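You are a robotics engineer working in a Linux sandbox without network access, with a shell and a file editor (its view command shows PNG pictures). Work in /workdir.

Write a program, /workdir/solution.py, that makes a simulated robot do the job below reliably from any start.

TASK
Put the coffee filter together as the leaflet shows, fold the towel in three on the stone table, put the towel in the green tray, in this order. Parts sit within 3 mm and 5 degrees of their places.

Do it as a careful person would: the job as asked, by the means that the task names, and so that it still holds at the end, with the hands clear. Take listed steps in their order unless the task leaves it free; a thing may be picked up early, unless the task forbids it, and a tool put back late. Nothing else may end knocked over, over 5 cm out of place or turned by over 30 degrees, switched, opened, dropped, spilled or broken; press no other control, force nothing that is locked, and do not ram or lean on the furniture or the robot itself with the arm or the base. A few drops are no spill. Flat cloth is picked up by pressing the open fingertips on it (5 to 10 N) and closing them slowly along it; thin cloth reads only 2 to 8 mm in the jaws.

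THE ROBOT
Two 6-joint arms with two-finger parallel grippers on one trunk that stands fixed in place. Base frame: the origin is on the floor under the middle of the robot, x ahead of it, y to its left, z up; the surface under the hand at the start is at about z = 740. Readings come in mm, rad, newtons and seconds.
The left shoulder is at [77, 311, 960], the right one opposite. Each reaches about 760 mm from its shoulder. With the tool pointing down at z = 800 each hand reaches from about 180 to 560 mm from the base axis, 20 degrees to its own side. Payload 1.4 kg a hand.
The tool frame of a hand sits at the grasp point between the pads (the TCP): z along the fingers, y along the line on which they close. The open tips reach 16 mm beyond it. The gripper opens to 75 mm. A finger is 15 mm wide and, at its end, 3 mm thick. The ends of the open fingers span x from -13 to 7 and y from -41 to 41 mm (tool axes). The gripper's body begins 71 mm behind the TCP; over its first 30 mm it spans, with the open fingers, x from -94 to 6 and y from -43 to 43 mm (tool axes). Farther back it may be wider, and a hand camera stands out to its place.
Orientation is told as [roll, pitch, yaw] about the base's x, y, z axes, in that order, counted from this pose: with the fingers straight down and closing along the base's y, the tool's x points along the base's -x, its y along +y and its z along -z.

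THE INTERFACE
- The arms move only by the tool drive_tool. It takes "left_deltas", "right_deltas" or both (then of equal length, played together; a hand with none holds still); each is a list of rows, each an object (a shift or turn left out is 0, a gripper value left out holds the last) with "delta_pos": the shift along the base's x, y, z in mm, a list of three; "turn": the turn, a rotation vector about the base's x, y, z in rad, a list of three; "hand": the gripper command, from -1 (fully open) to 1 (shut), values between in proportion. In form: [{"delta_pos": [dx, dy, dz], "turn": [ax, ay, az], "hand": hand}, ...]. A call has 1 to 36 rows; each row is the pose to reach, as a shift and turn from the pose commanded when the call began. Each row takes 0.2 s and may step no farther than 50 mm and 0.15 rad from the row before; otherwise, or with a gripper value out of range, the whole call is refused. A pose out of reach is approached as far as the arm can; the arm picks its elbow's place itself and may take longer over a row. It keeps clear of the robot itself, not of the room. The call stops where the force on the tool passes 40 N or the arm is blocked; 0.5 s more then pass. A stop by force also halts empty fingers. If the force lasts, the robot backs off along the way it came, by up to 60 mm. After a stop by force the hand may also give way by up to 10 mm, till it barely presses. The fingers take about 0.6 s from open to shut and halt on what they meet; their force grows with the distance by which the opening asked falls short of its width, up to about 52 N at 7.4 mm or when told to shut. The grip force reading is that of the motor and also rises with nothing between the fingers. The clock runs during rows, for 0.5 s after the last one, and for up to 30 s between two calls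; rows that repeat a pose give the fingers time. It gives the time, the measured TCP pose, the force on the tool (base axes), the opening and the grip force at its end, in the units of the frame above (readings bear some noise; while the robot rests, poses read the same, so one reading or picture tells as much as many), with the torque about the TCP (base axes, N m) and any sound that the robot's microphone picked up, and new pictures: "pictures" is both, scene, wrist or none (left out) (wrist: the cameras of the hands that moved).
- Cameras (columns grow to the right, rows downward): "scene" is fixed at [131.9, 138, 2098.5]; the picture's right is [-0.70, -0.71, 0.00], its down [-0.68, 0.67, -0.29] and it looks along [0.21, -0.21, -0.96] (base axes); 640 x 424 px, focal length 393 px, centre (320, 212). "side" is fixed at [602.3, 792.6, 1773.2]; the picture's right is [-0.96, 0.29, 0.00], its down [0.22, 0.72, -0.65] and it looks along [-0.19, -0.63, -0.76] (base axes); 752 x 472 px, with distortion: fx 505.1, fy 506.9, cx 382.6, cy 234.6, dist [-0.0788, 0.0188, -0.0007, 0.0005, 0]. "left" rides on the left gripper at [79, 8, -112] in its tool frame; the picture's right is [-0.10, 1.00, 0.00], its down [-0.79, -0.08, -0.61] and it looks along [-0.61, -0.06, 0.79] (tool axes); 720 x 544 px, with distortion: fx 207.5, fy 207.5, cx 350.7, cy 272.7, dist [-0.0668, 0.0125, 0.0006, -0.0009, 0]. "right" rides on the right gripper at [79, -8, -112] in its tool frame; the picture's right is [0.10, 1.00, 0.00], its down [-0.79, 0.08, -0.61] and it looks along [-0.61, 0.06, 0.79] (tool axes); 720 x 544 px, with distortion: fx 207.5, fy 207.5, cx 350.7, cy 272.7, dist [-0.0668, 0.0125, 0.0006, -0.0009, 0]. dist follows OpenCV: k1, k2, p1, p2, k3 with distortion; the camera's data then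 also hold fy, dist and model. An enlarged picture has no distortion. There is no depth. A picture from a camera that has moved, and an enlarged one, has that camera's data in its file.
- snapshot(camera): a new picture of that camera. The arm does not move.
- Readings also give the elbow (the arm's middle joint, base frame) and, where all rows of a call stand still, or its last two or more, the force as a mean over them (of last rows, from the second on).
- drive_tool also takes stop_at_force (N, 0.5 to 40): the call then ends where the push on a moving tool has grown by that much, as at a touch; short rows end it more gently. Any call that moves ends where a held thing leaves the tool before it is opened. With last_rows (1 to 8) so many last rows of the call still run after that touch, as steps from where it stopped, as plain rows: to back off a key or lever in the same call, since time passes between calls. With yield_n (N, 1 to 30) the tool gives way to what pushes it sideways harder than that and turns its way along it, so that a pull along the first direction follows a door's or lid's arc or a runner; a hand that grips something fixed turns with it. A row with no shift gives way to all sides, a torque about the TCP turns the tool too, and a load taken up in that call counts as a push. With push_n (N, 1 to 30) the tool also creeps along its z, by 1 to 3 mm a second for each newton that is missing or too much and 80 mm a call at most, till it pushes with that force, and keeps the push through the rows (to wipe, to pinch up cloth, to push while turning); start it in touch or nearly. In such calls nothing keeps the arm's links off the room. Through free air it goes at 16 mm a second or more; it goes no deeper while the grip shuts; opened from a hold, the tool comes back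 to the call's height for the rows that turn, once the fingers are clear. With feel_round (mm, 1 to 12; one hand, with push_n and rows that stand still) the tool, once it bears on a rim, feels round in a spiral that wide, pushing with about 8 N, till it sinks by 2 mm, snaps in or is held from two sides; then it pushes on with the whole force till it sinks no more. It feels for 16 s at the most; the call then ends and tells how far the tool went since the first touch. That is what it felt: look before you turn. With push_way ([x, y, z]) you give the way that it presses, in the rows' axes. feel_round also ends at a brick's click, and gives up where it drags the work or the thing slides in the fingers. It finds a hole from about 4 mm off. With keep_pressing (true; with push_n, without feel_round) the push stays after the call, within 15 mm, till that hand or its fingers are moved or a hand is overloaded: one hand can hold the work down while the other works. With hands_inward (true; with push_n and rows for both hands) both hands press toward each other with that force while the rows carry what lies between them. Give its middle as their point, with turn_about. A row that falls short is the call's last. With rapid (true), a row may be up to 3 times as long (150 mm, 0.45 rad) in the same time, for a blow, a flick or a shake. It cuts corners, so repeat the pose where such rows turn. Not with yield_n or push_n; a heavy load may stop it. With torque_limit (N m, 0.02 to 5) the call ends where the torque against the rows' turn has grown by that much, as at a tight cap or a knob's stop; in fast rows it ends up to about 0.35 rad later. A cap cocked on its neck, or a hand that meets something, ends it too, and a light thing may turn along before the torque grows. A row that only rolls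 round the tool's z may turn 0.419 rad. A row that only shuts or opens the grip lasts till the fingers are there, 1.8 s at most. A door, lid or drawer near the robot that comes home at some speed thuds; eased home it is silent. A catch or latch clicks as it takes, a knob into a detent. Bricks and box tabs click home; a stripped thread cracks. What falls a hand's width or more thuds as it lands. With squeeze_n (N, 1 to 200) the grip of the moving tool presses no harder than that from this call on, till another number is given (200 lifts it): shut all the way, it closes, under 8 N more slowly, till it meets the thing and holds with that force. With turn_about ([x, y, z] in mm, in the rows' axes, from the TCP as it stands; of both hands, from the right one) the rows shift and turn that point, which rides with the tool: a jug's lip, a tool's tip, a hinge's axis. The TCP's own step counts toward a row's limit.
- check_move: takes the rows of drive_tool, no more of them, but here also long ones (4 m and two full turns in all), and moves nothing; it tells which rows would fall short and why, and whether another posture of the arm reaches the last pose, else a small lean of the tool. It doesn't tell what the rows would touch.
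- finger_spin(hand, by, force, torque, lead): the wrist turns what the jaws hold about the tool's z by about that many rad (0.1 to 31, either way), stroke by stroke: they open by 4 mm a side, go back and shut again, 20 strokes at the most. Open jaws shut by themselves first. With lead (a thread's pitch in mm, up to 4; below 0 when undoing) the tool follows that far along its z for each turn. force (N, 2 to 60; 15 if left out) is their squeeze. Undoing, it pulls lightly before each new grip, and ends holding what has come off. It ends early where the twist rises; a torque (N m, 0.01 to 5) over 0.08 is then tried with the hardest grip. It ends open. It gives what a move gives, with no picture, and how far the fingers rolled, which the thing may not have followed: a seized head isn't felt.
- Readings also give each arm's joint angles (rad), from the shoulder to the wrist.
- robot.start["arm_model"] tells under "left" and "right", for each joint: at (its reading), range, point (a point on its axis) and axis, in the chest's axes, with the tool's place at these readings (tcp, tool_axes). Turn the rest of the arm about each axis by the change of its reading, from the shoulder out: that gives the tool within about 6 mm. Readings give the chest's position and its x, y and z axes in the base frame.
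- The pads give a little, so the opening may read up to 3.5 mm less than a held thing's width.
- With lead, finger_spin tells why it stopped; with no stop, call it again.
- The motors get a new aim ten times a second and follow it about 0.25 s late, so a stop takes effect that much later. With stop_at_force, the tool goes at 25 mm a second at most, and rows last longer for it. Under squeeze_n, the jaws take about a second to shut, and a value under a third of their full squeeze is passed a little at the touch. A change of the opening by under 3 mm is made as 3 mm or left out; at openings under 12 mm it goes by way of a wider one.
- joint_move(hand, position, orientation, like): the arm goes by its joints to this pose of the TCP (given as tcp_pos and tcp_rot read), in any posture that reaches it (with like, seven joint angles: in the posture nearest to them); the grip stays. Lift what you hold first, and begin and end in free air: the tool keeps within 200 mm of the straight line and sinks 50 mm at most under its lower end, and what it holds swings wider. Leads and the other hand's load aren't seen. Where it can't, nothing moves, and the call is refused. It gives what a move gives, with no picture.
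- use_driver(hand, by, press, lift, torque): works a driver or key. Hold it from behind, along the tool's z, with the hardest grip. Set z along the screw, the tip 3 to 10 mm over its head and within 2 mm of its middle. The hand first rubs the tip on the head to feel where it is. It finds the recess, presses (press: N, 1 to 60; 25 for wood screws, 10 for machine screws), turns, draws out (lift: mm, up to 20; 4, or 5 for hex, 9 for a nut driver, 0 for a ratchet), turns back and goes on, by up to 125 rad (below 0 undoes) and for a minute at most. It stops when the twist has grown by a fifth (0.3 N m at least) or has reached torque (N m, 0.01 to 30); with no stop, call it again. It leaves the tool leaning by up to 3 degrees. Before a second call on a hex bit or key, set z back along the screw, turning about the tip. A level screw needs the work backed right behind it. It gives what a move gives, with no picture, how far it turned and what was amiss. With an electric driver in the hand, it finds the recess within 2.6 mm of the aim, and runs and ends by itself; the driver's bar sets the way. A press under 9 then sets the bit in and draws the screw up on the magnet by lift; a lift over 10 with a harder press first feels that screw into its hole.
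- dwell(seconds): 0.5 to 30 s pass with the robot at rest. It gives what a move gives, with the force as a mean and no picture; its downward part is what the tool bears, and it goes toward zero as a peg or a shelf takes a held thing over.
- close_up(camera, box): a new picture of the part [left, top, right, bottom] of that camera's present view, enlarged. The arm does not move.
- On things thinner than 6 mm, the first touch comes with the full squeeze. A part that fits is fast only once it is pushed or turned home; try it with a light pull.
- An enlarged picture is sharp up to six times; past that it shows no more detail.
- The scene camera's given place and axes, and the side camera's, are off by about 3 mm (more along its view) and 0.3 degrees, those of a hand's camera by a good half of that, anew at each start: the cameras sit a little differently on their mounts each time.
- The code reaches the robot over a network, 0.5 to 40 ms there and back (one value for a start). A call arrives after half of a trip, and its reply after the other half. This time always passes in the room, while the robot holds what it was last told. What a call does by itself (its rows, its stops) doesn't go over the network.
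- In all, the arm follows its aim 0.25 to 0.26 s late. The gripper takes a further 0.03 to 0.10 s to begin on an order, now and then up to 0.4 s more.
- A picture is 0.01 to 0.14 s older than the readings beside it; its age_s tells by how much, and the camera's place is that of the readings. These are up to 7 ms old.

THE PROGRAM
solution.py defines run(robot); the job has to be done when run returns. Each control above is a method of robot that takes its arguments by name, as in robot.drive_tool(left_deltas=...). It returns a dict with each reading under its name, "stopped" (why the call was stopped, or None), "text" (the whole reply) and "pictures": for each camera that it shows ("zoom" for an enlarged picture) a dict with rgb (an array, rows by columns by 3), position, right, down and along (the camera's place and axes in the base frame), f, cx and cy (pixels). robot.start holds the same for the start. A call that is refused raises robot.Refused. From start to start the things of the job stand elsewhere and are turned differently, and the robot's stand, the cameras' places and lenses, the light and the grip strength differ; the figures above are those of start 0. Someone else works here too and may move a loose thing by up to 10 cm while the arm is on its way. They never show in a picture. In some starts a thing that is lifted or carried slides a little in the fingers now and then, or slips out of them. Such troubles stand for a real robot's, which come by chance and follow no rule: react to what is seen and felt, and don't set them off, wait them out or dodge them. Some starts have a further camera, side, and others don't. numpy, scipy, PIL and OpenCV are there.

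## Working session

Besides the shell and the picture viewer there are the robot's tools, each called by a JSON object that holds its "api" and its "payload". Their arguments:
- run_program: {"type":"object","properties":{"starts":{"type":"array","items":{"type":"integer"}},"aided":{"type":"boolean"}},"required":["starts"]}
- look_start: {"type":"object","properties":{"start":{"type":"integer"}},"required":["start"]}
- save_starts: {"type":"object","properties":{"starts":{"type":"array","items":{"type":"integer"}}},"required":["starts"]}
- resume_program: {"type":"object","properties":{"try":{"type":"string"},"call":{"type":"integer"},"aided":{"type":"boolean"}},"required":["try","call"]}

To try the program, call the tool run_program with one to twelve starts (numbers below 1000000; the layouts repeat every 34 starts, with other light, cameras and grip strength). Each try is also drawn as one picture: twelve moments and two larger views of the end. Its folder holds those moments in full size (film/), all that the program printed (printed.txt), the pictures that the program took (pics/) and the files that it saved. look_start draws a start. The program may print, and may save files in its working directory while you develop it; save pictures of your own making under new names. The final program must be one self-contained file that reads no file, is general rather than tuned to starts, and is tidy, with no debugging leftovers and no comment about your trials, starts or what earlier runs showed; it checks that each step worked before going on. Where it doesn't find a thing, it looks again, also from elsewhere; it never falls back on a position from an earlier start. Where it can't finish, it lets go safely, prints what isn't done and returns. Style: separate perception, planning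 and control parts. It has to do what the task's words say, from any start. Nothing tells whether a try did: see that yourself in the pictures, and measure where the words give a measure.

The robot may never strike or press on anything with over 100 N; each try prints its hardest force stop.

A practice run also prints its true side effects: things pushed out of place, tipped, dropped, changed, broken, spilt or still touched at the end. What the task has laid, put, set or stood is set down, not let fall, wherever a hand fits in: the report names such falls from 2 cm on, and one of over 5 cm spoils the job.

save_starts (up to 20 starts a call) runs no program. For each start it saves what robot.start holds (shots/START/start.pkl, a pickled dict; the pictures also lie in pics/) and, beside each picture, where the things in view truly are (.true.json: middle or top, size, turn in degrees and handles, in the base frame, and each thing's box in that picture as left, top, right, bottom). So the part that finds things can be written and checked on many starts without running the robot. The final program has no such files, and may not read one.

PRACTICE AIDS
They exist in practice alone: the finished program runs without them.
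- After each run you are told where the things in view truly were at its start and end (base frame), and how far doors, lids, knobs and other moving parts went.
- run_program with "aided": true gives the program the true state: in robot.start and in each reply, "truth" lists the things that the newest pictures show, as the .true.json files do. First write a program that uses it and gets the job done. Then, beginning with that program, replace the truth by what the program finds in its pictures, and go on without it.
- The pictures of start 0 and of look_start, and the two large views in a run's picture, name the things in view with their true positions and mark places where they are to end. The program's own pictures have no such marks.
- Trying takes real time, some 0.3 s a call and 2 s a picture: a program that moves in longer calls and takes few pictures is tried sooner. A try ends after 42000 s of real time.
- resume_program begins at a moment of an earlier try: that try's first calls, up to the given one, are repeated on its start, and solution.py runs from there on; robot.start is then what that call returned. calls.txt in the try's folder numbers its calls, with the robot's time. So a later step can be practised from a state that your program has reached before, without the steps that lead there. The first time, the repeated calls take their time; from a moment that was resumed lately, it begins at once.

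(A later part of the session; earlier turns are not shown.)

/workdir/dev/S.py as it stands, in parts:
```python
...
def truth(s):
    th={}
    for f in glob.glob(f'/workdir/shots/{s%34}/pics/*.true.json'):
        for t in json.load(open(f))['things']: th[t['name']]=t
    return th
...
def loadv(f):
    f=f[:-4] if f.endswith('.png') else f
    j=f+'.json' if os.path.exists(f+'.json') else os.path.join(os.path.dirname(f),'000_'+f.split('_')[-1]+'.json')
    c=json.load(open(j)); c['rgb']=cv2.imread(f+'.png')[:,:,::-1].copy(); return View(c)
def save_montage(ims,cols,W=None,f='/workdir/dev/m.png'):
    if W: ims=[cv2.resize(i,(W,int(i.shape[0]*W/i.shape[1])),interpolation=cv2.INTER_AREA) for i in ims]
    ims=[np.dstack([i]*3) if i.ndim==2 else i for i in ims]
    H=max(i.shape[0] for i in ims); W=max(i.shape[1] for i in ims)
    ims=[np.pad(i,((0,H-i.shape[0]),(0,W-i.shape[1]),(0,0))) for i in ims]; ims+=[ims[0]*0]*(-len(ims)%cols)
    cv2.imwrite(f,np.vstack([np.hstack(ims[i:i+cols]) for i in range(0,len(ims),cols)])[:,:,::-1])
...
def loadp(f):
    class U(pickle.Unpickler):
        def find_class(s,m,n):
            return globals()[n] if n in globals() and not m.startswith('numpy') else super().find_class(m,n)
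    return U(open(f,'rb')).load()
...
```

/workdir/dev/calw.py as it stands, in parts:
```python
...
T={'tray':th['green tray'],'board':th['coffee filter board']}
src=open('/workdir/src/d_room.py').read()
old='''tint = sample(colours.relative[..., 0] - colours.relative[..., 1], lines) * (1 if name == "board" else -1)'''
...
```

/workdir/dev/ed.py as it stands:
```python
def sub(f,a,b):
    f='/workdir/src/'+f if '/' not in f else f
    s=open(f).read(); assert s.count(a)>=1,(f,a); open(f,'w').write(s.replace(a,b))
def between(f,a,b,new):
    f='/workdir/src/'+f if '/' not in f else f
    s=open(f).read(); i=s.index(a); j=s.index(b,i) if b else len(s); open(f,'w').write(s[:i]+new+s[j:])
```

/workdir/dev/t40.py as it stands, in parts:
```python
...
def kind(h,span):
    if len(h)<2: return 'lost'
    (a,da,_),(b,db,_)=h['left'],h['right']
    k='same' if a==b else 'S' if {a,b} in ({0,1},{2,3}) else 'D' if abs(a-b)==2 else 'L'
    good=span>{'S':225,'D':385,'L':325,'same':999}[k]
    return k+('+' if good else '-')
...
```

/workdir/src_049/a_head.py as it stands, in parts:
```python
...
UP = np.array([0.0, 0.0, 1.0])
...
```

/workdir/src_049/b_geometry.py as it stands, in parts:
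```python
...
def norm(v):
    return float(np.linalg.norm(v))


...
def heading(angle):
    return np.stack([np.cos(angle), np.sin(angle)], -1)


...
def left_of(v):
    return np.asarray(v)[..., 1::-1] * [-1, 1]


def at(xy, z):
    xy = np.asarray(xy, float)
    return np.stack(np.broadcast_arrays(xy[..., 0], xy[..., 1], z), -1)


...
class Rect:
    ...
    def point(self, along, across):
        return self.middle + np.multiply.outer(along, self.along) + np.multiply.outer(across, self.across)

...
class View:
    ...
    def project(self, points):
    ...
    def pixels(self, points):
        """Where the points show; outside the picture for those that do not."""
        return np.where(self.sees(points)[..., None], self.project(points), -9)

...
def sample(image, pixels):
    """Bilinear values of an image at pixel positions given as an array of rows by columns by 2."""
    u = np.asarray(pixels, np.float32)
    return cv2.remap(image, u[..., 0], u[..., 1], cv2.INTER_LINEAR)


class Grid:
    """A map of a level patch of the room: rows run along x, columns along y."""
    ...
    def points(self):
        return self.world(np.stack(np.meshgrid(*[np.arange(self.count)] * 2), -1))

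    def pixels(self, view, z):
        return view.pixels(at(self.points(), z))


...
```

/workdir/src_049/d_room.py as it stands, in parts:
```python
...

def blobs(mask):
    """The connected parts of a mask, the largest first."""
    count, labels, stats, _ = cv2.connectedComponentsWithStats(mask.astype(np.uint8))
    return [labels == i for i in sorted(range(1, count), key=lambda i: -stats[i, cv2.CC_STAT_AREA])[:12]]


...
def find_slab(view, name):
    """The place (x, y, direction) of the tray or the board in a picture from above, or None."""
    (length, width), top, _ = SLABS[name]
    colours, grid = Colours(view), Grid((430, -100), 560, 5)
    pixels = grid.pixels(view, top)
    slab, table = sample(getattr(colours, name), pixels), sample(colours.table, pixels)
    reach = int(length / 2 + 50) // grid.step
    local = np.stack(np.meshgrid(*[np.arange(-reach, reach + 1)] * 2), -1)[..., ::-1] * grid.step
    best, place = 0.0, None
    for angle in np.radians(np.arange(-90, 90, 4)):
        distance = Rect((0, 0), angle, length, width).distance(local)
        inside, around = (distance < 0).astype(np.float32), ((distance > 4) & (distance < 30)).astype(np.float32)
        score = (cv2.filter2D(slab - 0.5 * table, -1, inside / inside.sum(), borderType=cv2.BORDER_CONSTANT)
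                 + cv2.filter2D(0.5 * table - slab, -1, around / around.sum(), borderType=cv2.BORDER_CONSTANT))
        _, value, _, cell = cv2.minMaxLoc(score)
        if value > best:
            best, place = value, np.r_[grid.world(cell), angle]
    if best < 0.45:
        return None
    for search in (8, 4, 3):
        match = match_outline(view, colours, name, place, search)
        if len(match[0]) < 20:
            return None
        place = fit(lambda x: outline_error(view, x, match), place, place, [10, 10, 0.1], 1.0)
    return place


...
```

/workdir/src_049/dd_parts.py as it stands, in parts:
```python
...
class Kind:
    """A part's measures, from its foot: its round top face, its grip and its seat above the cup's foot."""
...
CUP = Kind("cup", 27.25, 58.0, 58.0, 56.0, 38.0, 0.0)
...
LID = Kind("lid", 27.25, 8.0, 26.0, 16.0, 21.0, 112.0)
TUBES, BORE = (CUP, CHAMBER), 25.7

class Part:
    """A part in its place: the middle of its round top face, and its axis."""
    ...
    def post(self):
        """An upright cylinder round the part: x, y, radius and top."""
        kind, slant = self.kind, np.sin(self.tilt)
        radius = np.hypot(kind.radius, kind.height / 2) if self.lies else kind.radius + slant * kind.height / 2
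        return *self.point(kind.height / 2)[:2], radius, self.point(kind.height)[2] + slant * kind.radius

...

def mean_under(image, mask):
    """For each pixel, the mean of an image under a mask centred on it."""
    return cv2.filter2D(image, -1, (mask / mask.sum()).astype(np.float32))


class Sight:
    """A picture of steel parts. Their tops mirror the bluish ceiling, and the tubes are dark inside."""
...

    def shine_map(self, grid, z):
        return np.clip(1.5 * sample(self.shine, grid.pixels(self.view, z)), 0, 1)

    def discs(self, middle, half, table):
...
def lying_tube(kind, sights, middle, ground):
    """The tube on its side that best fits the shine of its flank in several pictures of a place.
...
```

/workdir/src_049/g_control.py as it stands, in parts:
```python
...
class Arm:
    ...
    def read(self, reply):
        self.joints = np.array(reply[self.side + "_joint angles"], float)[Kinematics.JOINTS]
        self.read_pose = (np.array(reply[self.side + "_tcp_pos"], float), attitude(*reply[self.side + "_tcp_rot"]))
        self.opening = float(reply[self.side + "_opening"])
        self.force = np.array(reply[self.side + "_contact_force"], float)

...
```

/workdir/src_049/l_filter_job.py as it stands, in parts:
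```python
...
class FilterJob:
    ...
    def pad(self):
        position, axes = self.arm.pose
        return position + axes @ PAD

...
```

```bash
cd /workdir/runs/049_start142; grep -v "^LYING" log.txt | head -60 | cut -c1-150; grep -n "def toff" -A4 ../../dev/*.py | head -12; ls | head -30; ls pics | head -24 | tr '\n' ' '
```

```text
#1 t=2/2 l[8] [172.2, 327.8, 1027.3] F[1.3, -0.7, 1.0] op 74.9 r[8] [174.8, -327.6, 1034.8] F[-1.2, 1.0, -1.8] op 74.9 
#4 t=6/6 l[6] [282.1, 114.2, 961.1] F[-1.4, 1.2, -1.6] op 74.9 
#7 t=8/9 l[4] [384.5, 212.7, 884.3] F[-2.6, 0.9, -0.2] op 74.9 
#10 t=11/13 l[8] [456.9, 173.3, 901.1] F[-4.8, -0.3, -0.8] op 74.9 
#13 t=14/17 l[6] [493.6, 24.8, 930.0] F[-4.7, 3.6, -1.3] op 74.9 
#16 t=18/21 l[11] [398.9, -57.7, 944.5] F[-4.8, 3.1, -1.5] op 74.9 
#19 t=21/24 l[5] [320.8, -0.7, 885.4] F[3.1, -4.9, -0.8] op 74.9 
#22 t=25/28 l[12] [294.9, 50.3, 900.7] F[2.9, -3.1, -0.5] op 74.9 
#25 t=28/33 l[10] [175.1, 333.6, 1030.7] F[-0.1, 1.1, -1.9] op 74.9 
#26 t=30/34 r[5] [327.7, -196.6, 952.5] F[-0.4, -0.7, -1.2] op 74.9 
#29 t=32/37 r[4] [392.9, -329.1, 888.2] F[-3.1, -0.4, -0.4] op 74.9 
#32 t=36/41 r[9] [479.7, -316.3, 898.3] F[-4.0, 1.3, -0.6] op 74.9 
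#35 t=38/45 r[6] [557.4, -188.4, 929.0] F[-5.7, -2.4, -0.9] op 74.9 
#38 t=42/49 r[12] [500.7, -79.4, 944.4] F[-4.7, -3.4, -1.7] op 74.9 
#41 t=45/52 r[5] [408.9, -105.1, 885.7] F[1.8, 2.5, 1.1] op 74.9 
#44 t=49/57 r[12] [366.8, -143.4, 899.5] F[2.9, 2.3, 0.7] op 74.9 
#47 t=52/61 r[9] [172.2, -331.1, 1029.6] F[-0.1, 0.1, -2.4] op 74.9 
CAL {'scene': (132, 0.16), 'right': (508, 1.09), 'left': (403, 0.56)} [-0.8 -0.2  1.2  0.9 -0.5  3.5] [ 0.8 -1.1  1.7 -0.4  1.7  2.7]
#48 t=56/67 l[1] [174.2, 332.3, 1031.1] F[-0.3, -0.6, 0.0] op 74.9 
CHECKPOINT cal 48
#51 t=60/71 l[9] [509.5, 248.9, 886.7] F[-4.2, 1.2, -0.4] op 74.9 
TRACK #53 cup seen 1.00 moved [-6.8  2.2 -0.5] tilt 0.8/0 err [-104.8  124.2   -2.5]
TRACK #53 chamber seen 1.00 moved [ -8.7   4.6 -10.5] tilt 0.8/0 err [-68.8  29.1 -12.4]
#54 t=63/75 l[9] [746.9, 224.7, 895.7] F[-7.7, 0.5, 0.5] op 74.9 
#57 t=67/79 l[9] [703.0, 168.0, 889.8] F[-7.3, 3.0, 1.0] op 74.9 
#60 t=70/83 l[9] [693.4, 255.2, 891.8] F[8.1, -0.9, 0.9] op 74.9 
#63 t=73/87 l[9] [690.4, 225.1, 892.7] F[-6.9, 1.9, -0.4] op 74.9 
#66 t=77/90 l[9] [693.6, 216.2, 897.3] F[-2.9, -1.4, -0.8] op 74.9 
#69 t=80/94 l[9] [682.3, 191.9, 885.9] F[-6.9, 2.4, -0.9] op 74.9 
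#72 t=84/98 l[8] [722.4, 197.8, 894.0] F[-1.4, 0.4, -0.3] op 74.9 
#75 t=87/102 l[10] [719.4, 172.0, 890.8] F[0.2, 1.1, 2.0] op 74.9 
#78 t=90/106 l[8] [747.8, 229.9, 894.5] F[-8.1, 2.1, -0.6] op 74.9 
#81 t=94/110 l[9] [704.4, 166.5, 888.8] F[0.7, 0.2, 0.5] op 74.9 
#84 t=99/115 l[17] [725.0, 289.9, 883.3] F[-6.4, -1.3, 0.6] op 74.9 
#87 t=103/119 l[10] [691.6, 245.3, 896.5] F[7.4, -0.6, -0.2] op 74.9 
#90 t=106/123 l[8] [691.8, 228.7, 892.0] F[-1.0, 0.0, 1.1] op 74.9 
#93 t=111/128 l[16] [699.7, 271.5, 885.8] F[0.9, 0.1, 0.5] op 74.9 
#96 t=114/132 l[8] [692.9, 206.7, 903.2] F[-0.5, 1.1, -0.6] op 74.9 
#99 t=118/136 l[8] [683.4, 191.8, 885.5] F[-1.2, 0.4, 0.9] op 74.9 
#102 t=123/141 l[16] [697.4, 233.3, 887.3] F[0.5, -0.5, 0.7] op 74.9 
#105 t=126/145 l[8] [720.8, 191.9, 898.4] F[-8.1, 1.2, -0.6] op 74.9 
#108 t=130/149 l[9] [719.7, 170.6, 889.5] F[-8.1, 3.4, 1.0] op 74.9 
#111 t=135/155 l[18] [730.8, 217.2, 885.3] F[-7.8, -0.7, 1.3] op 74.9 
#114 t=138/160 l[9] [633.7, 157.5, 893.5] F[5.8, -1.1, 1.0] op 74.9 
#117 t=141/163 l[3] [676.7, 52.1, 896.6] F[-1.1, 1.8, 0.9] op 74.9 
#120 t=144/166 l[10] [668.7, 33.4, 891.1] F[-5.6, 3.6, 0.9] op 74.9 
#123 t=148/170 l[9] [675.6, 61.5, 896.1] F[5.5, -2.6, -1.2] op 74.9 
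#126 t=151/174 l[10] [663.3, 34.2, 888.0] F[-6.3, 3.6, 0.3] op 74.9 
#129 t=157/180 l[18] [687.5, 77.6, 886.8] F[-7.4, 0.9, 0.6] op 74.9 
#132 t=160/184 l[9] [637.7, 49.6, 893.2] F[7.8, -2.7, 0.7] op 74.9 
#135 t=162/187 l[2] [675.4, 38.3, 893.4] F[-6.5, 3.3, 0.1] op 74.9 
#138 t=166/191 l[10] [672.4, 9.5, 891.3] F[-6.4, 4.6, 1.8] op 74.9 
#141 t=169/195 l[8] [688.3, 257.0, 895.7] F[7.2, 0.1, -0.8] op 74.9 
#144 t=173/199 l[9] [687.3, 229.7, 889.7] F[-8.1, 2.4, -0.1] op 74.9 
#147 t=177/203 l[11] [672.4, 36.6, 895.0] F[-5.6, 3.1, -1.2] op 74.9 
#150 t=180/207 l[10] [668.3, 15.7, 889.4] F[-5.3, 3.5, 1.7] op 74.9 
#153 t=185/212 l[18] [691.7, 53.8, 888.4] F[-7.4, 1.7, 1.1] op 74.9 
#156 t=190/217 l[13] [683.8, 252.5, 893.2] F[8.0, -1.0, 0.4] op 74.9 
#159 t=193/221 l[8] [681.8, 226.6, 890.0] F[1.2, 0.1, 1.2] op 74.9 
#162 t=198/226 l[16] [689.7, 269.6, 884.1] F[2.3, 0.3, 1.0] op 74.9 
../../dev/cl0.py:1:def toff(B):
../../dev/cl0.py-2-    T=B.rig.robot.truth; return at((B.slabs['tray'][:2]-T['green tray']['centre'][:2]+B.slabs['board'][:2]-T['coffee filter board']['centre'][:2])/2,0)
../../dev/cl0.py-3-def look(B,rad=260,park=True,tag=''):
../../dev/cl0.py-4-    if park: B.park()
../../dev/cl0.py-5-    spy=B.rig.robot; z=B.rig.close_up('scene',around(spy.truth['towel']['centre'],rad)); t=spy.truth['towel']; C=np.array(t['own_corners'])
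cal.pkl
calls.txt
ck_cal.pkl
film
film.png
log.txt
ly_086.pkl
ly_095.pkl
ly_104.pkl
ly_113.pkl
ly_131.pkl
ly_155.pkl
ly_164.pkl
ly_191.pkl
ly_200.pkl
ly_236.pkl
ly_245.pkl
ly_254.pkl
ly_263.pkl
ly_302.pkl
ly_311.pkl
ly_320.pkl
ly_329.pkl
ly_347.pkl
ly_371.pkl
ly_380.pkl
ly_407.pkl
ly_416.pkl
ly_452.pkl
ly_461.pkl
000_left.json 000_left.png 000_right.json 000_right.png 000_scene.json 000_scene.png 000_side.json 000_side.png 003_scene.json 003_scene.png 006_left.json 006_left.png 010_left.json 010_left.png 013_left.json 013_left.png 017_left.json 017_left.png 020_left.json 020_left.png 024_left.json 024_left.png 027_left.json 027_left.png 
```

View /workdir/runs/049_start142/film.png

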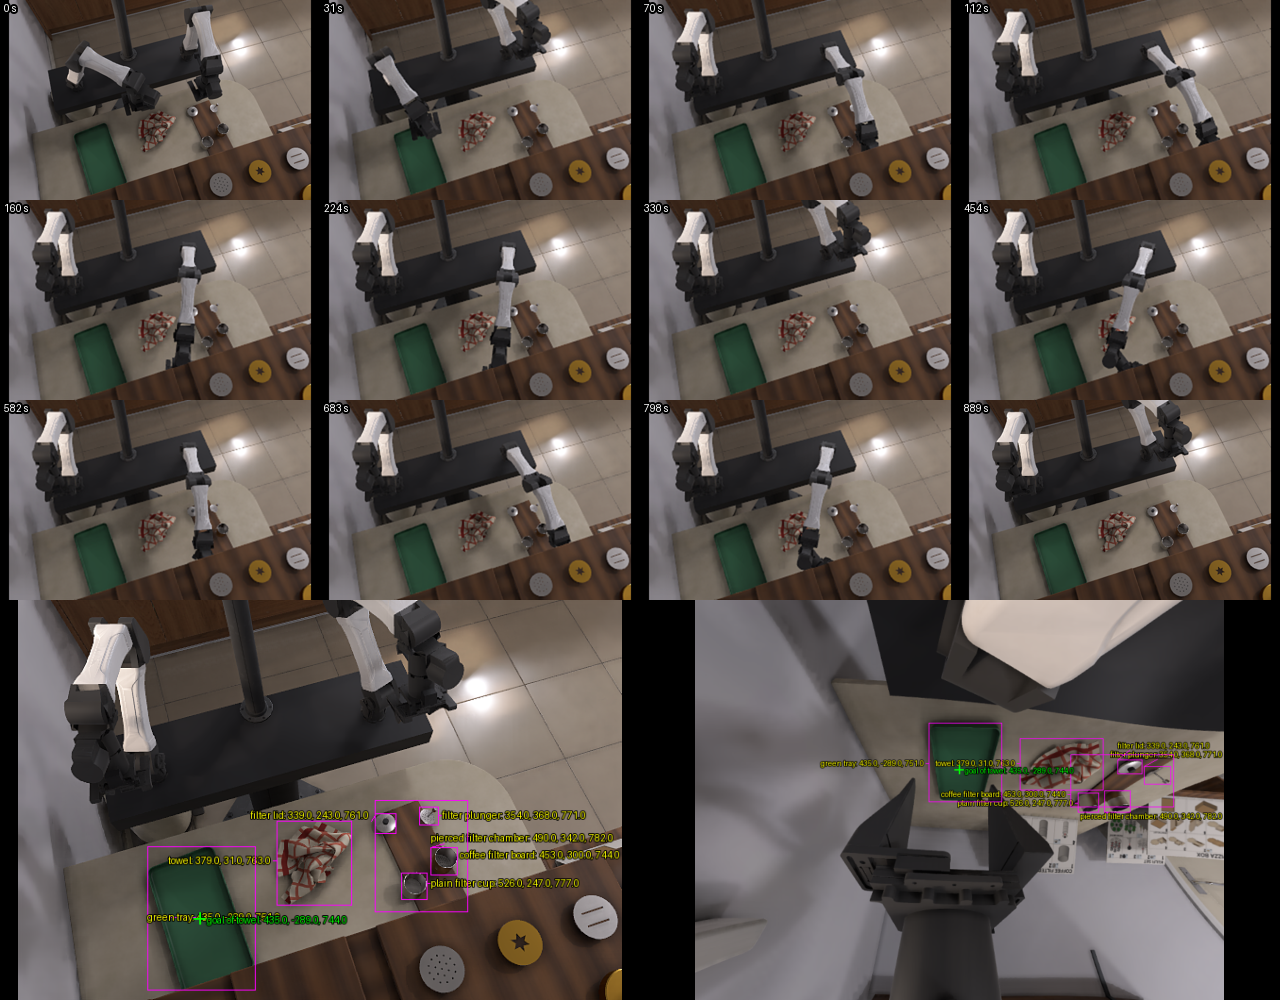

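```bash
cd /workdir/dev; cat S.py; cat > t59.py <<'EOF'
from S import *
import glob,json,os
from multiprocessing import Pool
def one(a):
    s,f=a; v=loadv(f); T=truth(s%34); out=[]
    for n,tn in(('tray','green tray'),('board','coffee filter board')):
        p=find_slab(v,n); t=T.get(tn,{'centre':[555,-150]})['centre'][:2]
        out.append(-1 if p is None else int(norm(p[:2]-t)))
    return s,out,f
jobs={}
for d in sorted(glob.glob('/workdir/runs/0*_start*')):
    s=int(d.split('start')[1].split('_')[0]); f=sorted(glob.glob(d+'/pics/00[2-5]_scene.png'))
    if f: jobs[s]=f[0][:-4]
if __name__=='__main__':
    R=Pool(2).map(one,sorted(jobs.items())); print(len(R))
    for s,o,f in R:
        if min(o)<0 or max(o)>25: print(s,s%34,o,f)
EOF
time python3 t59.py
```

```text
# loads the current src modules into one namespace:  from S import *
import glob as _g, json, os, pickle, sys, time, glob
for _f in sorted(_g.glob('/workdir/src/*.py')): exec(compile(open(_f).read(),_f,'exec'),globals())
np.set_printoptions(precision=2,suppress=True,linewidth=170)
def truth(s):
    th={}
    for f in glob.glob(f'/workdir/shots/{s%34}/pics/*.true.json'):
        for t in json.load(open(f))['things']: th[t['name']]=t
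    return th
def start(s): return pickle.load(open(f'/workdir/shots/{s}/start.pkl','rb'))
def loadv(f):
    f=f[:-4] if f.endswith('.png') else f
    j=f+'.json' if os.path.exists(f+'.json') else os.path.join(os.path.dirname(f),'000_'+f.split('_')[-1]+'.json')
    c=json.load(open(j)); c['rgb']=cv2.imread(f+'.png')[:,:,::-1].copy(); return View(c)
def save_montage(ims,cols,W=None,f='/workdir/dev/m.png'):
    if W: ims=[cv2.resize(i,(W,int(i.shape[0]*W/i.shape[1])),interpolation=cv2.INTER_AREA) for i in ims]
    ims=[np.dstack([i]*3) if i.ndim==2 else i for i in ims]
    H=max(i.shape[0] for i in ims); W=max(i.shape[1] for i in ims)
    ims=[np.pad(i,((0,H-i.shape[0]),(0,W-i.shape[1]),(0,0))) for i in ims]; ims+=[ims[0]*0]*(-len(ims)%cols)
    cv2.imwrite(f,np.vstack([np.hstack(ims[i:i+cols]) for i in range(0,len(ims),cols)])[:,:,::-1])
sys.modules['<run_path>']=sys.modules[__name__]
def scatter(x,y,c,title='',W=480):
    im=np.full((W,W,3),255,np.uint8); x,y=np.asarray(x,float),np.asarray(y,float)
    if not len(x): return im
    lo=np.array([x.min(),y.min()]); hi=np.array([x.max(),y.max()])+1e-6; P=lambda a,b:(int(35+(a-lo[0])/(hi[0]-lo[0])*(W-45)),int(W-25-(b-lo[1])/(hi[1]-lo[1])*(W-50)))
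    for k in (0,1):
        st=10**np.floor(np.log10(hi[k]-lo[k])); st=st/5 if (hi[k]-lo[k])/st<2 else st/2 if (hi[k]-lo[k])/st<5 else st
        for t in np.arange(np.ceil(lo[k]/st)*st,hi[k],st):
            a,b=(P(t,lo[1]),P(t,hi[1])) if k==0 else (P(lo[0],t),P(hi[0],t)); cv2.line(im,a,b,(220,220,220)); cv2.putText(im,'%g'%round(t,4),(a[0]-12,W-8) if k==0 else (0,a[1]+4),0,.4,(0,0,0))
    for a,b,k in zip(x,y,np.broadcast_to(c,x.shape)): cv2.circle(im,P(a,b),2,[(0,0,255),(255,0,0),(0,160,0),(0,0,0)][int(k)],-1)
    cv2.putText(im,title,(40,15),0,.5,(0,0,0)); return im
def loadp(f):
    class U(pickle.Unpickler):
        def find_class(s,m,n):
            return globals()[n] if n in globals() and not m.startswith('numpy') else super().find_class(m,n)
    return U(open(f,'rb')).load()
def cloth_of(f):
    v,t,slabs,to,origin,count,col,lane,tag,hid=loadp(f); hid=np.unpackbits(hid)[:count*count].reshape(count,count)>0
    sl={n:Rect(p[:2],p[2],*SLABS[n][0]) for n,p in slabs.items()}; tb=table_frame(sl['tray'],sl['board'])
    c=Cloth(v,origin+count*.75,count*.75,col,lambda xy:(tb.distance(xy)>40)|(sl['board'].distance(xy)<4),lambda xy:cv2.dilate(cv2.resize(hid.astype(np.uint8),xy.shape[:2]),disc(int(os.environ.get('DIL',0))))>0)
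    c.lane,c.C,c.tag,c.view=lane,np.array(t['own_corners'])+to,tag,v; return c
127
9 9 [253, 2] /workdir/runs/031_start9/pics/003_scene
43 9 [261, 5] /workdir/runs/039_start43/pics/003_scene
77 9 [258, 2] /workdir/runs/041_start77/pics/003_scene
111 9 [253, 11] /workdir/runs/045_start111/pics/003_scene
142 6 [3, 316] /workdir/runs/049_start142/pics/003_scene
145 9 [256, 8] /workdir/runs/049_start145/pics/003_scene
real	0m31.705s
user	1m0.508s
sys	0m0.894s
```

```bash
cd /workdir/dev; cat cl0.py | sed -n 8,40p; cat > /tmp/p.py <<'EOF'
from ed import *
between('d_room.py','''        inside, around = (distance < 0)''','''        _, value, _, cell''','''        left = local @ left_of(heading(angle)) > 0
        score = mean_under(slab - 0.5 * table, distance < 0) + np.minimum(
            *(mean_under(0.5 * table - slab, (abs(distance - 17) < 13) & half) for half in (left, ~left)))
''')
sub('dd_parts.py','''def mean_under(image, mask):
    """For each pixel, the mean of an image under a mask centred on it."""
    return cv2.filter2D(image, -1, (mask / mask.sum()).astype(np.float32))


''','')
sub('d_room.py','''def blobs(mask):''','''def mean_under(image, mask):
    """For each pixel, the mean of an image under a mask centred on it."""
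    return cv2.filter2D(image, -1, (mask / mask.sum()).astype(np.float32), borderType=cv2.BORDER_CONSTANT)


def blobs(mask):''')
sub('d_room.py','''    """The place (x, y, direction) of the tray or the board in a picture from above, or None."""''','''    """The place (x, y, direction) of the tray or the board, with bare table on both sides, in a picture, or None."""''')
EOF
PYTHONPATH=.:$PYTHONPATH python3 /tmp/p.py; sed -i "s/t=T.get(tn,{'centre':\[555,-150\]})/t=T.get(tn,{'centre':[555,-150] if n=='board' else [453,-388]})/" t59.py; python3 t59.py; grep -n "mean_under" ../src/*.py | cut -c1-140
```

```text
    pickle.dump((z,t,B.slabs,toff(B)),open('look_%03d.pkl'%spy.n,'wb'))
    return C+toff(B),np.array(t['centre'])+toff(B)
_calibrate=calibrate
def calibrate(k,scenes,shots,places):
    r=_calibrate(k,scenes,shots,places); print('CAL',{c:(len(v),round(float(np.median(v)),2)) for c,v in r[3].items()},*[np.degrees(e.values[:6]) for e in r[0].values()])
    pickle.dump((scenes[0],shots,Spy.me.truth),open('cal.pkl','wb')); return r
127
../src/d_room.py:14:def mean_under(image, mask):
../src/d_room.py:118:        score = mean_under(slab - 0.5 * table, distance < 0) + np.minimum(
../src/d_room.py:119:            *(mean_under(0.5 * table - slab, (abs(distance - 17) < 13) & half) for half in (left, ~left)))
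../src/dd_parts.py:77:        score = mean_under(shine, radii < 23) - 1.2 * mean_under(shine, (radii > 31) & (radii < 38))
../src/dd_parts.py:145:        _, score, _, cell = cv2.minMaxLoc((mean_under(shine, gaps < 0) - mean_under(shine, abs(gaps - 7.5) < 3.5)) * 
```

```bash
cd /workdir/runs/049_start145; awk '/STEP add \[.plunger.\] True/{f=1} f' log.txt | head -90 | cut -c1-170 | sed 's/F\[[^]]*\]//g'
```

```text
STEP add ['plunger'] True built 3 ['lid']
#204 t=198/217 l[14] [289.3, 325.2, 804.5]  op 39.5 
TRACK #206 lid seen 0.00 moved [0. 0. 0.] tilt 16.0/0 err [-35.1 -79.5   6.9]
#207 t=202/221 l[12] [289.7, 326.1, 926.4]  op 39.5 
#208 t=205/223 l[10] [272.5, 312.4, 932.6]  op 74.5 
TRACK #210 lid seen 0.00 moved [0. 0. 0.] tilt 16.0/0 err [-35.1 -79.5   6.9]
#211 t=208/226 l[8] [279.4, 303.5, 930.9]  op 74.5 
TRACK #213 lid seen 0.00 moved [0. 0. 0.] tilt 16.0/0 err [-35.1 -79.5   6.9]
STEP add ['lid'] False built 3 ['lid']
#214 t=212/229 l[9] [181.2, 332.4, 1037.0]  op 74.5 
#217 t=214/231 l[5] [313.6, 368.7, 932.2]  op 74.5 
TRACK #219 lid seen 0.93 moved [-6.1 -1.8 -2.5] tilt 2.5/0 err [-1.2 -1.   3.5]
TRACK #219 plunger seen 0.99 moved [-24.2 -12.2  50.2] tilt 2.4/0 err [-172.5  111.3   -9.9]
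#220 t=218/235 l[10] [469.1, 309.3, 930.9]  op 74.5 
TRACK #222 chamber seen 0.50 moved [-2.7 -1.3 -0.9] tilt 1.5/0 err [ 2.5  0.2 -2.8]
TRACK #222 lid seen 0.49 moved [-2.7 -0.8 -1.8] tilt 1.3/0 err [ 153.9 -119.   116.2]
TRACK #222 chamber seen 0.29 moved [ -0.6 -20.2 -13. ] tilt 5.8/0 err [  1.4   5.1 -65.9]
#223 t=221/238 l[6] [474.7, 318.7, 932.3]  op 74.5 
TRACK #225 chamber seen 0.42 moved [-1.4 -4.5 -9.5] tilt 4.4/0 err [  3.    0.3 -11.4]
TRACK #225 lid seen 0.42 moved [ -1.2  -3.9 -10.5] tilt 4.9/0 err [ 155.4 -122.6  107.5]
TRACK #225 chamber seen 0.37 moved [  0.7 -16.4  -5.6] tilt 1.2/0 err [  2.5   5.2 -58.6]
STEP survey []  built 3 ['lid']
#227 t=227/243 l[23] [315.8, 398.9, 803.6]  op 39.6 
TRACK #229 lid seen 0.96 moved [ 0.4 -1.1 -1.8] tilt 1.1/0 err [-0.9 -2.2  1.7]
#230 t=229/244 l[1] [321.5, 393.3, 801.0]  op 39.6 
#232 t=230/246 l[1] [321.8, 395.9, 800.3]  op 39.6 
#234 t=233/248 l[3] [321.0, 394.1, 775.0]  op 39.6 {'stop_at_force': 12.0}
#236 t=236/250 l[1] [322.6, 394.9, 774.3]  op 14.5 {'squeeze_n': 20.0}
#237 t=237/251 l[2] [322.7, 394.7, 774.3]  op 14.0 {'squeeze_n': 45.0}
#238 t=238/253 l[2] [323.1, 393.9, 795.7]  op 14.0 
TRACK #240 lid seen 0.82 moved [-0.3 -0.4  1. ] tilt 1.2/1 err [-0.4 -3.2  0.8]
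FIRM lid 0.6 seen 0.82
#241 t=241/256 l[11] [357.7, 373.3, 925.6]  op 0.0  heard: thud stopped in row 6 (left hand): the held thing left the tool; the commanded pose is now th
#242 t=244/258 l[11] [469.7, 274.8, 927.1]  op 0.0 
#244 t=246/260 l[1] [474.3, 276.6, 926.9]  op 0.0 
#246 t=248/261 l[2] [473.6, 276.9, 926.4]  op 38.0 
#247 t=249/262 l[3] [475.1, 277.1, 959.2]  op 38.0 
STEP add ['lid'] False built 3 []
#248 t=252/264 l[9] [178.9, 334.0, 1037.9]  op 38.0 
#251 t=254/266 l[6] [360.3, 300.5, 928.3]  op 75.0 
TRACK #253 chamber seen 0.91 moved [-8.2 -0.7 -0.3] tilt 0.5/0 err [-3.9 -0.5 -2.3]
TRACK #253 lid seen 0.91 moved [-8.2 -0.3 -1.3] tilt 0.5/142 err [ 139.5 -159.4  115.7]
#254 t=257/269 l[4] [329.4, 402.6, 932.3]  op 75.0 
TRACK #256 lid seen 0.43 moved [  3.    4.2 -14.7] tilt 27.3/142 err [ 11.9  -1.6 -10.3]
TRACK #256 plunger seen 0.49 moved [-15.3  -8.3  37. ] tilt 25.9/0 err [-148.8  140.3  -25.2]
#257 t=260/272 l[8] [343.6, 392.0, 931.6]  op 75.0 
TRACK #259 lid seen 0.44 moved [-1.8  2.  -2.9] tilt 34.4/142 err [ 8.4 -3.3  1.3]
TRACK #259 cup seen 0.31 moved [-9.8 -1.3 -4. ] tilt 8.7/0 err [-141.9  126.8   -5.7]
TRACK #259 chamber seen 0.28 moved [-11.9  -1.2  -6.7] tilt 11.8/0 err [-144.1  122.1  -59. ]
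TRACK #259 plunger seen 0.76 moved [ -5.6 -11.7  24.2] tilt 29.1/0 err [-137.8  136.3  -38.6]
#260 t=265/275 l[15] [332.8, 414.2, 931.5]  op 75.0 
STEP lidknob -1.01
#264 t=267/278 l[5] [458.0, 275.9, 931.7]  op 75.0 
STEP lidknob -0.27
#267 t=270/281 l[7] [462.2, 264.9, 932.4]  op 75.0 
STEP lidknob -0.85
STEP lidknob -0.76
#271 t=274/285 l[8] [456.9, 273.9, 932.5]  op 75.0 
STEP lidknob -0.38
#274 t=277/288 l[8] [460.0, 263.5, 931.5]  op 75.0 
STEP lidknob -0.72
#277 t=280/291 l[9] [308.4, 244.4, 933.3]  op 75.0 
#280 t=283/294 l[5] [470.7, 307.1, 930.7]  op 75.0 
#283 t=286/296 l[8] [470.7, 317.3, 931.6]  op 75.0 
#286 t=288/299 l[5] [396.2, 125.7, 933.2]  op 75.0 
#289 t=292/302 l[7] [395.3, 111.3, 931.2]  op 75.0 
#292 t=295/305 l[8] [421.2, 100.6, 933.0]  op 75.0 
#295 t=298/307 l[8] [420.4, 89.1, 931.5]  op 75.0 
#298 t=302/311 l[11] [581.6, 11.9, 930.0]  op 75.0 
#301 t=305/313 l[8] [578.2, -12.8, 935.1]  op 75.0 
#304 t=308/316 l[7] [637.3, 64.8, 931.3]  op 75.0 
#307 t=312/319 l[9] [630.8, 40.3, 928.1]  op 75.0 
STEP lidknob 0.00
#311 t=315/323 l[10] [453.4, 276.8, 931.0]  op 75.0 
STEP lidknob -0.33
#314 t=318/326 l[8] [460.4, 262.3, 933.0]  op 75.0 
STEP lidknob -0.79
#317 t=321/328 l[7] [499.6, 308.0, 932.1]  op 75.0 
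#320 t=324/331 l[7] [504.4, 321.8, 931.3]  op 75.0 
#323 t=330/336 l[20] [515.7, 293.9, 932.7]  op 75.0 
#326 t=337/341 l[26] [514.0, 326.8, 931.8]  op 75.0 
LYING #328 cup 4 seen 0.10 at [479.  288.8 776. ] axis [ 1.  -0.1 -0. ] err [10.1 14.9 -1. ] 0
LYING #328 chamber 4 seen 0.09 at [485.  286.8 776. ] axis [ 1.  -0.3 -0. ] err [ 17.1  13.9 -57. ] 0
#329 t=341/344 l[10] [423.8, 103.9, 930.3]  op 75.0 
#332 t=344/347 l[7] [416.9, 92.2, 932.7]  op 75.0 
#335 t=348/351 l[14] [428.9, 114.3, 932.1]  op 75.0 
#338 t=354/355 l[21] [428.3, 84.7, 930.6]  op 75.0 
#341 t=361/360 l[26] [439.5, 112.7, 930.9]  op 75.0 
LYING #343 cup 5 seen 0.02 at [455.  116.8 768. ] axis [-0.5 -0.9 -0. ] err [ -13.9 -157.1   -9. ] 0
LYING #343 chamber 5 seen 0.02 at [457.  114.8 768. ] axis [-0.6 -0.8 -0. ] err [ -10.9 -158.1  -65. ] 0
```

```bash
cd /workdir/dev; cat > t60.py <<'EOF'
from S import *
ims=[]
for d in ('049_start145','047_start124'):
    for f in sorted(glob.glob('/workdir/runs/%s/ly_*.pkl'%d)):
        views,middle,ground,col,T,to=loadp(f); t=T['filter lid']; c=np.array(t['centre'])+to
        if t['tilt']>90 and norm((c-middle)[:2])<50:
            print(f,len(views),middle,c,t)
            if len(ims)<10:
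                for v in views:
                    u=v.project(c).astype(int); r=int(45*v.focal[0]/norm(v.position-c)); im=np.pad(v.rgb,((400,400),(400,400),(0,0)))[u[1]+400-r:u[1]+400+r,u[0]+400-r:u[0]+400+r]; ims.append(np.clip(cv2.resize(im,(300,300))*1.4,0,255).astype(np.uint8))
save_montage(ims,5)
EOF
python3 t60.py | cut -c1-330
```

```text
/workdir/runs/049_start145/ly_1029.pkl 5 [314.97 416.84 783.  ] [324.89 431.94 754.  ] {'name': 'filter lid', 'centre': [335.0, 433.0, 754.0], 'size': [56.0, 56.0, 26.0], 'yaw': -156.0, 'tilt': 142, 'foot_top_z': [724.0, 785.0]}
/workdir/runs/049_start145/ly_1278.pkl 5 [331.87 421.05 783.  ] [324.89 431.94 754.  ] {'name': 'filter lid', 'centre': [335.0, 433.0, 754.0], 'size': [56.0, 56.0, 26.0], 'yaw': -156.0, 'tilt': 142, 'foot_top_z': [724.0, 785.0]}
/workdir/runs/049_start145/ly_591.pkl 5 [336.97 414.84 783.  ] [324.89 431.94 754.  ] {'name': 'filter lid', 'centre': [335.0, 433.0, 754.0], 'size': [56.0, 56.0, 26.0], 'yaw': -156.0, 'tilt': 142, 'foot_top_z': [724.0, 785.0]}
/workdir/runs/049_start145/ly_662.pkl 5 [314.97 416.84 783.  ] [324.89 431.94 754.  ] {'name': 'filter lid', 'centre': [335.0, 433.0, 754.0], 'size': [56.0, 56.0, 26.0], 'yaw': -156.0, 'tilt': 142, 'foot_top_z': [724.0, 785.0]}
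/workdir/runs/049_start145/ly_914.pkl 5 [331.87 421.05 783.  ] [324.89 431.94 754.  ] {'name': 'filter lid', 'centre': [335.0, 433.0, 754.0], 'size': [56.0, 56.0, 26.0], 'yaw': -156.0, 'tilt': 142, 'foot_top_z': [724.0, 785.0]}
/workdir/runs/049_start145/ly_958.pkl 5 [336.97 414.84 783.  ] [324.89 431.94 754.  ] {'name': 'filter lid', 'centre': [335.0, 433.0, 754.0], 'size': [56.0, 56.0, 26.0], 'yaw': -156.0, 'tilt': 142, 'foot_top_z': [724.0, 785.0]}
```

View /workdir/dev/m.png

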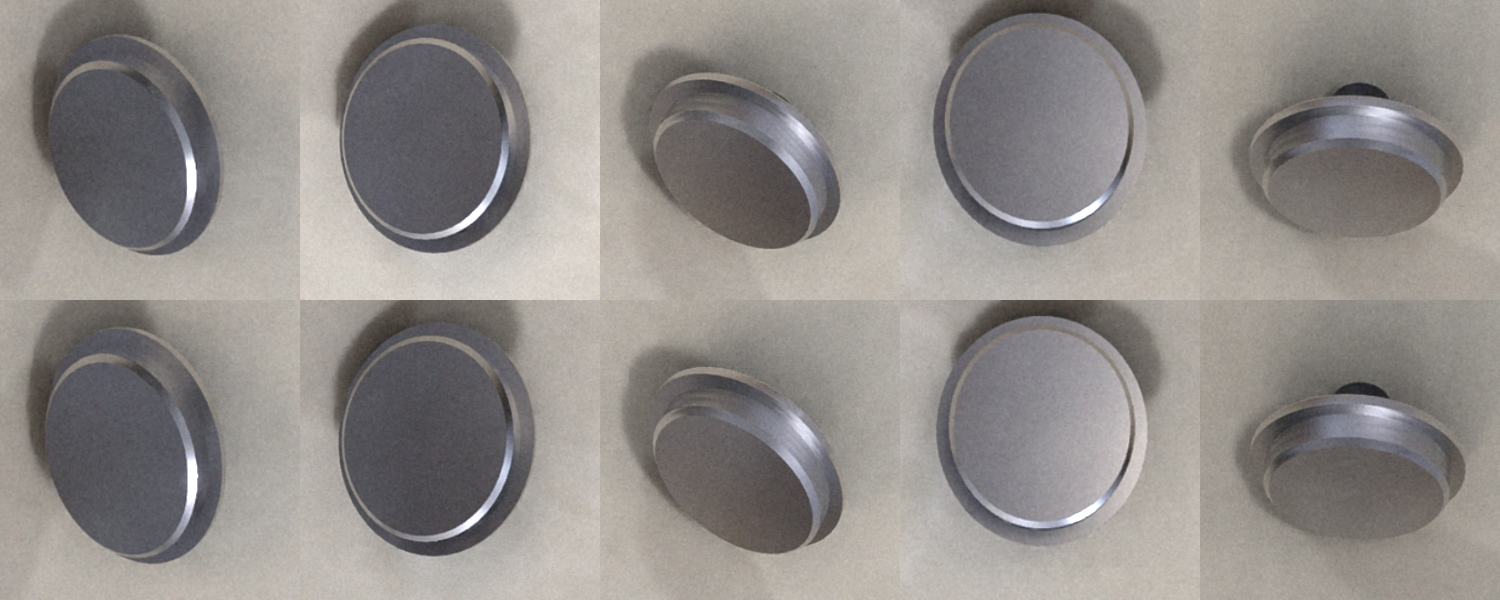

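```bash
cd /workdir/dev; cat > /tmp/p.py <<'EOF'
from ed import *
sub('dd_parts.py','''TUBES, BORE =''','''LID_BY_RIM = Kind("lid", 27.25, 8.0, 26.0, 56.0, 7.0, 112.0)
TUBES, BORE =''')
sub('dd_parts.py','''        return *self.point(kind.height / 2)[:2], radius, self.point(kind.height)[2] + slant * kind.radius''',
'''        x, y, z = self.point(kind.height / 2)
        return x, y, radius, z + abs(self.axis[2]) * kind.height / 2 + slant * kind.radius''')
s=open('../src/dd_parts.py').read()
s+='''

def upturned_lid(sights, middle, ground):
    """The lid, resting on its knob and its rim, that best fits the shine in several pictures of a place."""
    slant, fits = 0.66, []
    places = at(Grid(middle, 36, 2.5).points().reshape(-1, 2), ground + LID.radius * np.sin(slant))
    for angle in np.arange(24) * np.pi / 12:
        axis = at(np.sin(slant) * heading(angle), -np.cos(slant))
        spokes = Part(LID, middle, axis).spokes(middle + UP, np.arange(20) * np.pi / 10)
        inner, outer = (np.mean([sight.shine_at(places[:, None] + radius * spokes) for sight in sights], axis=(0, 2))
                        for radius in (25, 31))
        fits.append(Part(LID_BY_RIM, places[np.argmax(inner - outer)], axis, np.max(inner - outer)))
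    return max(fits, key=lambda part: part.seen)
'''
open('../src/dd_parts.py','w').write(s)
sub('dd_parts.py','''    def shine_map(self, grid, z):
        return np.clip(1.5 * sample(self.shine, grid.pixels(self.view, z)), 0, 1)
''','''    def shine_at(self, points):
        return np.clip(1.5 * sample(self.shine, self.view.project(points)), 0, 1)

    def shine_map(self, grid, z):
        return np.clip(1.5 * sample(self.shine, grid.pixels(self.view, z)), 0, 1)
''')
EOF
PYTHONPATH=.:$PYTHONPATH python3 /tmp/p.py; sed -n '/^def sample/,/^class/p;/^class Grid/,/^class [A-FH-Z]/p' ../src/b_geometry.py | head -60; cat > t61.py <<'EOF'
from S import *
for f in sorted(glob.glob('/workdir/runs/04[79]*/ly_*.pkl')):
    views,middle,ground,col,T,to=loadp(f)
    if '142' in f and int(f[-7:-4])>200: continue
    near=[n for n,t in T.items() if 'filter' in n and 'board' not in n and 'leaf' not in n and norm((np.array(t['centre'])+to-middle)[:2])<50]
    if '145' in f and not near and int(f.split('_')[-1][:-4])>600: continue
    S_=[Sight(v,col) for v in views]; t0=time.time(); p=upturned_lid(S_,middle,ground); t=T['filter lid']
    print(f[14:],len(views),[(n[-4:],T[n]['tilt']) for n in near],'%.2f'%p.seen,p.point(13)-t['centre']-to if 'filter lid' in near else '',p.axis,'%.1fs'%(time.time()-t0),'tube %.2f'%lying_tube(CUP,S_,middle,ground).seen)
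EOF
python3 t61.py
```

```text
def sample(image, pixels):
    """Bilinear values of an image at pixel positions given as an array of rows by columns by 2."""
    u = np.asarray(pixels, np.float32)
    return cv2.remap(image, u[..., 0], u[..., 1], cv2.INTER_LINEAR)


class Grid:
class Grid:
    """A map of a level patch of the room: rows run along x, columns along y."""

    def __init__(self, middle, half, step):
        self.step, self.count = step, int(2 * half / step) + 1
        self.origin = np.asarray(middle[:2], float) - half

    def world(self, cells):
        return self.origin + np.asarray(cells, float)[..., ::-1] * self.step

    def cells(self, xy):
        return ((np.asarray(xy, float)[..., :2] - self.origin) / self.step)[..., ::-1]

    def points(self):
        return self.world(np.stack(np.meshgrid(*[np.arange(self.count)] * 2), -1))

    def pixels(self, view, z):
        return view.pixels(at(self.points(), z))


class Kinematics:
047_start122/ly_137.pkl 5 [(' cup', 90)] 0.26  [ 0.43 -0.43 -0.79] 0.2s tube 0.62
047_start122/ly_209.pkl 5 [(' cup', 90)] 0.25  [ 0.31  0.53 -0.79] 0.2s tube 0.63
047_start124/ly_114.pkl 3 [('mber', 90)] 0.33  [-0.31 -0.53 -0.79] 0.1s tube 0.82
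047_start126/ly_132.pkl 5 [('mber', 90)] 0.29  [ 0.53  0.31 -0.79] 0.2s tube 0.75
049_start142/ly_086.pkl 3 [] 0.21  [ 0.31 -0.53 -0.79] 0.1s tube 0.09
049_start142/ly_095.pkl 3 [] 0.16  [-0.16  0.59 -0.79] 0.1s tube 0.30
049_start142/ly_104.pkl 3 [] 0.14  [-0.16 -0.59 -0.79] 0.1s tube 0.22
049_start142/ly_113.pkl 3 [] 0.22  [ 0.61  0.   -0.79] 0.1s tube 0.23
049_start142/ly_131.pkl 3 [] 0.18  [ 0.43 -0.43 -0.79] 0.1s tube 0.16
049_start142/ly_155.pkl 3 [] 0.18  [-0.53 -0.31 -0.79] 0.1s tube 0.14
049_start142/ly_164.pkl 3 [] 0.17  [-0.43 -0.43 -0.79] 0.1s tube 0.30
049_start142/ly_191.pkl 3 [] 0.17  [ 0.31 -0.53 -0.79] 0.1s tube 0.14
049_start142/ly_200.pkl 3 [] 0.14  [-0.   -0.61 -0.79] 0.1s tube 0.16
049_start145/ly_1029.pkl 5 [(' lid', 142)] 0.50 [ 0.79 -0.63 -1.24] [-0.16  0.59 -0.79] 0.2s tube 0.37
049_start145/ly_1278.pkl 5 [(' lid', 142)] 0.49 [ 0.19 -1.43 -1.24] [-0.16  0.59 -0.79] 0.2s tube 0.36
049_start145/ly_328.pkl 4 [] 0.13  [ 0.43  0.43 -0.79] 0.2s tube 0.10
049_start145/ly_343.pkl 5 [] 0.03  [-0.   -0.61 -0.79] 0.2s tube 0.02
049_start145/ly_358.pkl 5 [] 0.04  [-0.53  0.31 -0.79] 0.2s tube 0.02
049_start145/ly_367.pkl 3 [] 0.06  [ 0.59  0.16 -0.79] 0.1s tube 0.08
049_start145/ly_376.pkl 3 [] 0.08  [-0.16 -0.59 -0.79] 0.1s tube 0.07
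049_start145/ly_432.pkl 3 [] 0.07  [-0.16 -0.59 -0.79] 0.1s tube 0.17
049_start145/ly_441.pkl 3 [] 0.06  [ 0.16  0.59 -0.79] 0.1s tube 0.19
049_start145/ly_450.pkl 3 [] 0.06  [ 0.59  0.16 -0.79] 0.1s tube 0.04
049_start145/ly_459.pkl 3 [] 0.07  [ 0.16 -0.59 -0.79] 0.1s tube 0.04
049_start145/ly_468.pkl 3 [] 0.05  [-0.   -0.61 -0.79] 0.1s tube 0.20
049_start145/ly_512.pkl 3 [] 0.07  [-0.59  0.16 -0.79] 0.1s tube 0.27
049_start145/ly_521.pkl 3 [] 0.05  [-0.31 -0.53 -0.79] 0.1s tube 0.02
049_start145/ly_530.pkl 3 [] 0.06  [ 0.31  0.53 -0.79] 0.1s tube 0.18
049_start145/ly_591.pkl 5 [(' lid', 142)] 0.47 [ 0.29 -2.63 -1.24] [-0.16  0.59 -0.79] 0.2s tube 0.35
049_start145/ly_662.pkl 5 [(' lid', 142)] 0.51 [ 0.79 -0.63 -1.24] [-0.16  0.59 -0.79] 0.2s tube 0.38
049_start145/ly_686.pkl 3 [(' cup', 0), ('mber', 0), ('nger', 0)] 0.18  [ 0.16  0.59 -0.79] 0.1s tube 0.18
049_start145/ly_914.pkl 5 [(' lid', 142)] 0.51 [ 0.19 -1.43 -1.24] [-0.16  0.59 -0.79] 0.2s tube 0.36
049_start145/ly_958.pkl 5 [(' lid', 142)] 0.48 [ 0.29 -2.63 -1.24] [-0.16  0.59 -0.79] 0.2s tube 0.36
```

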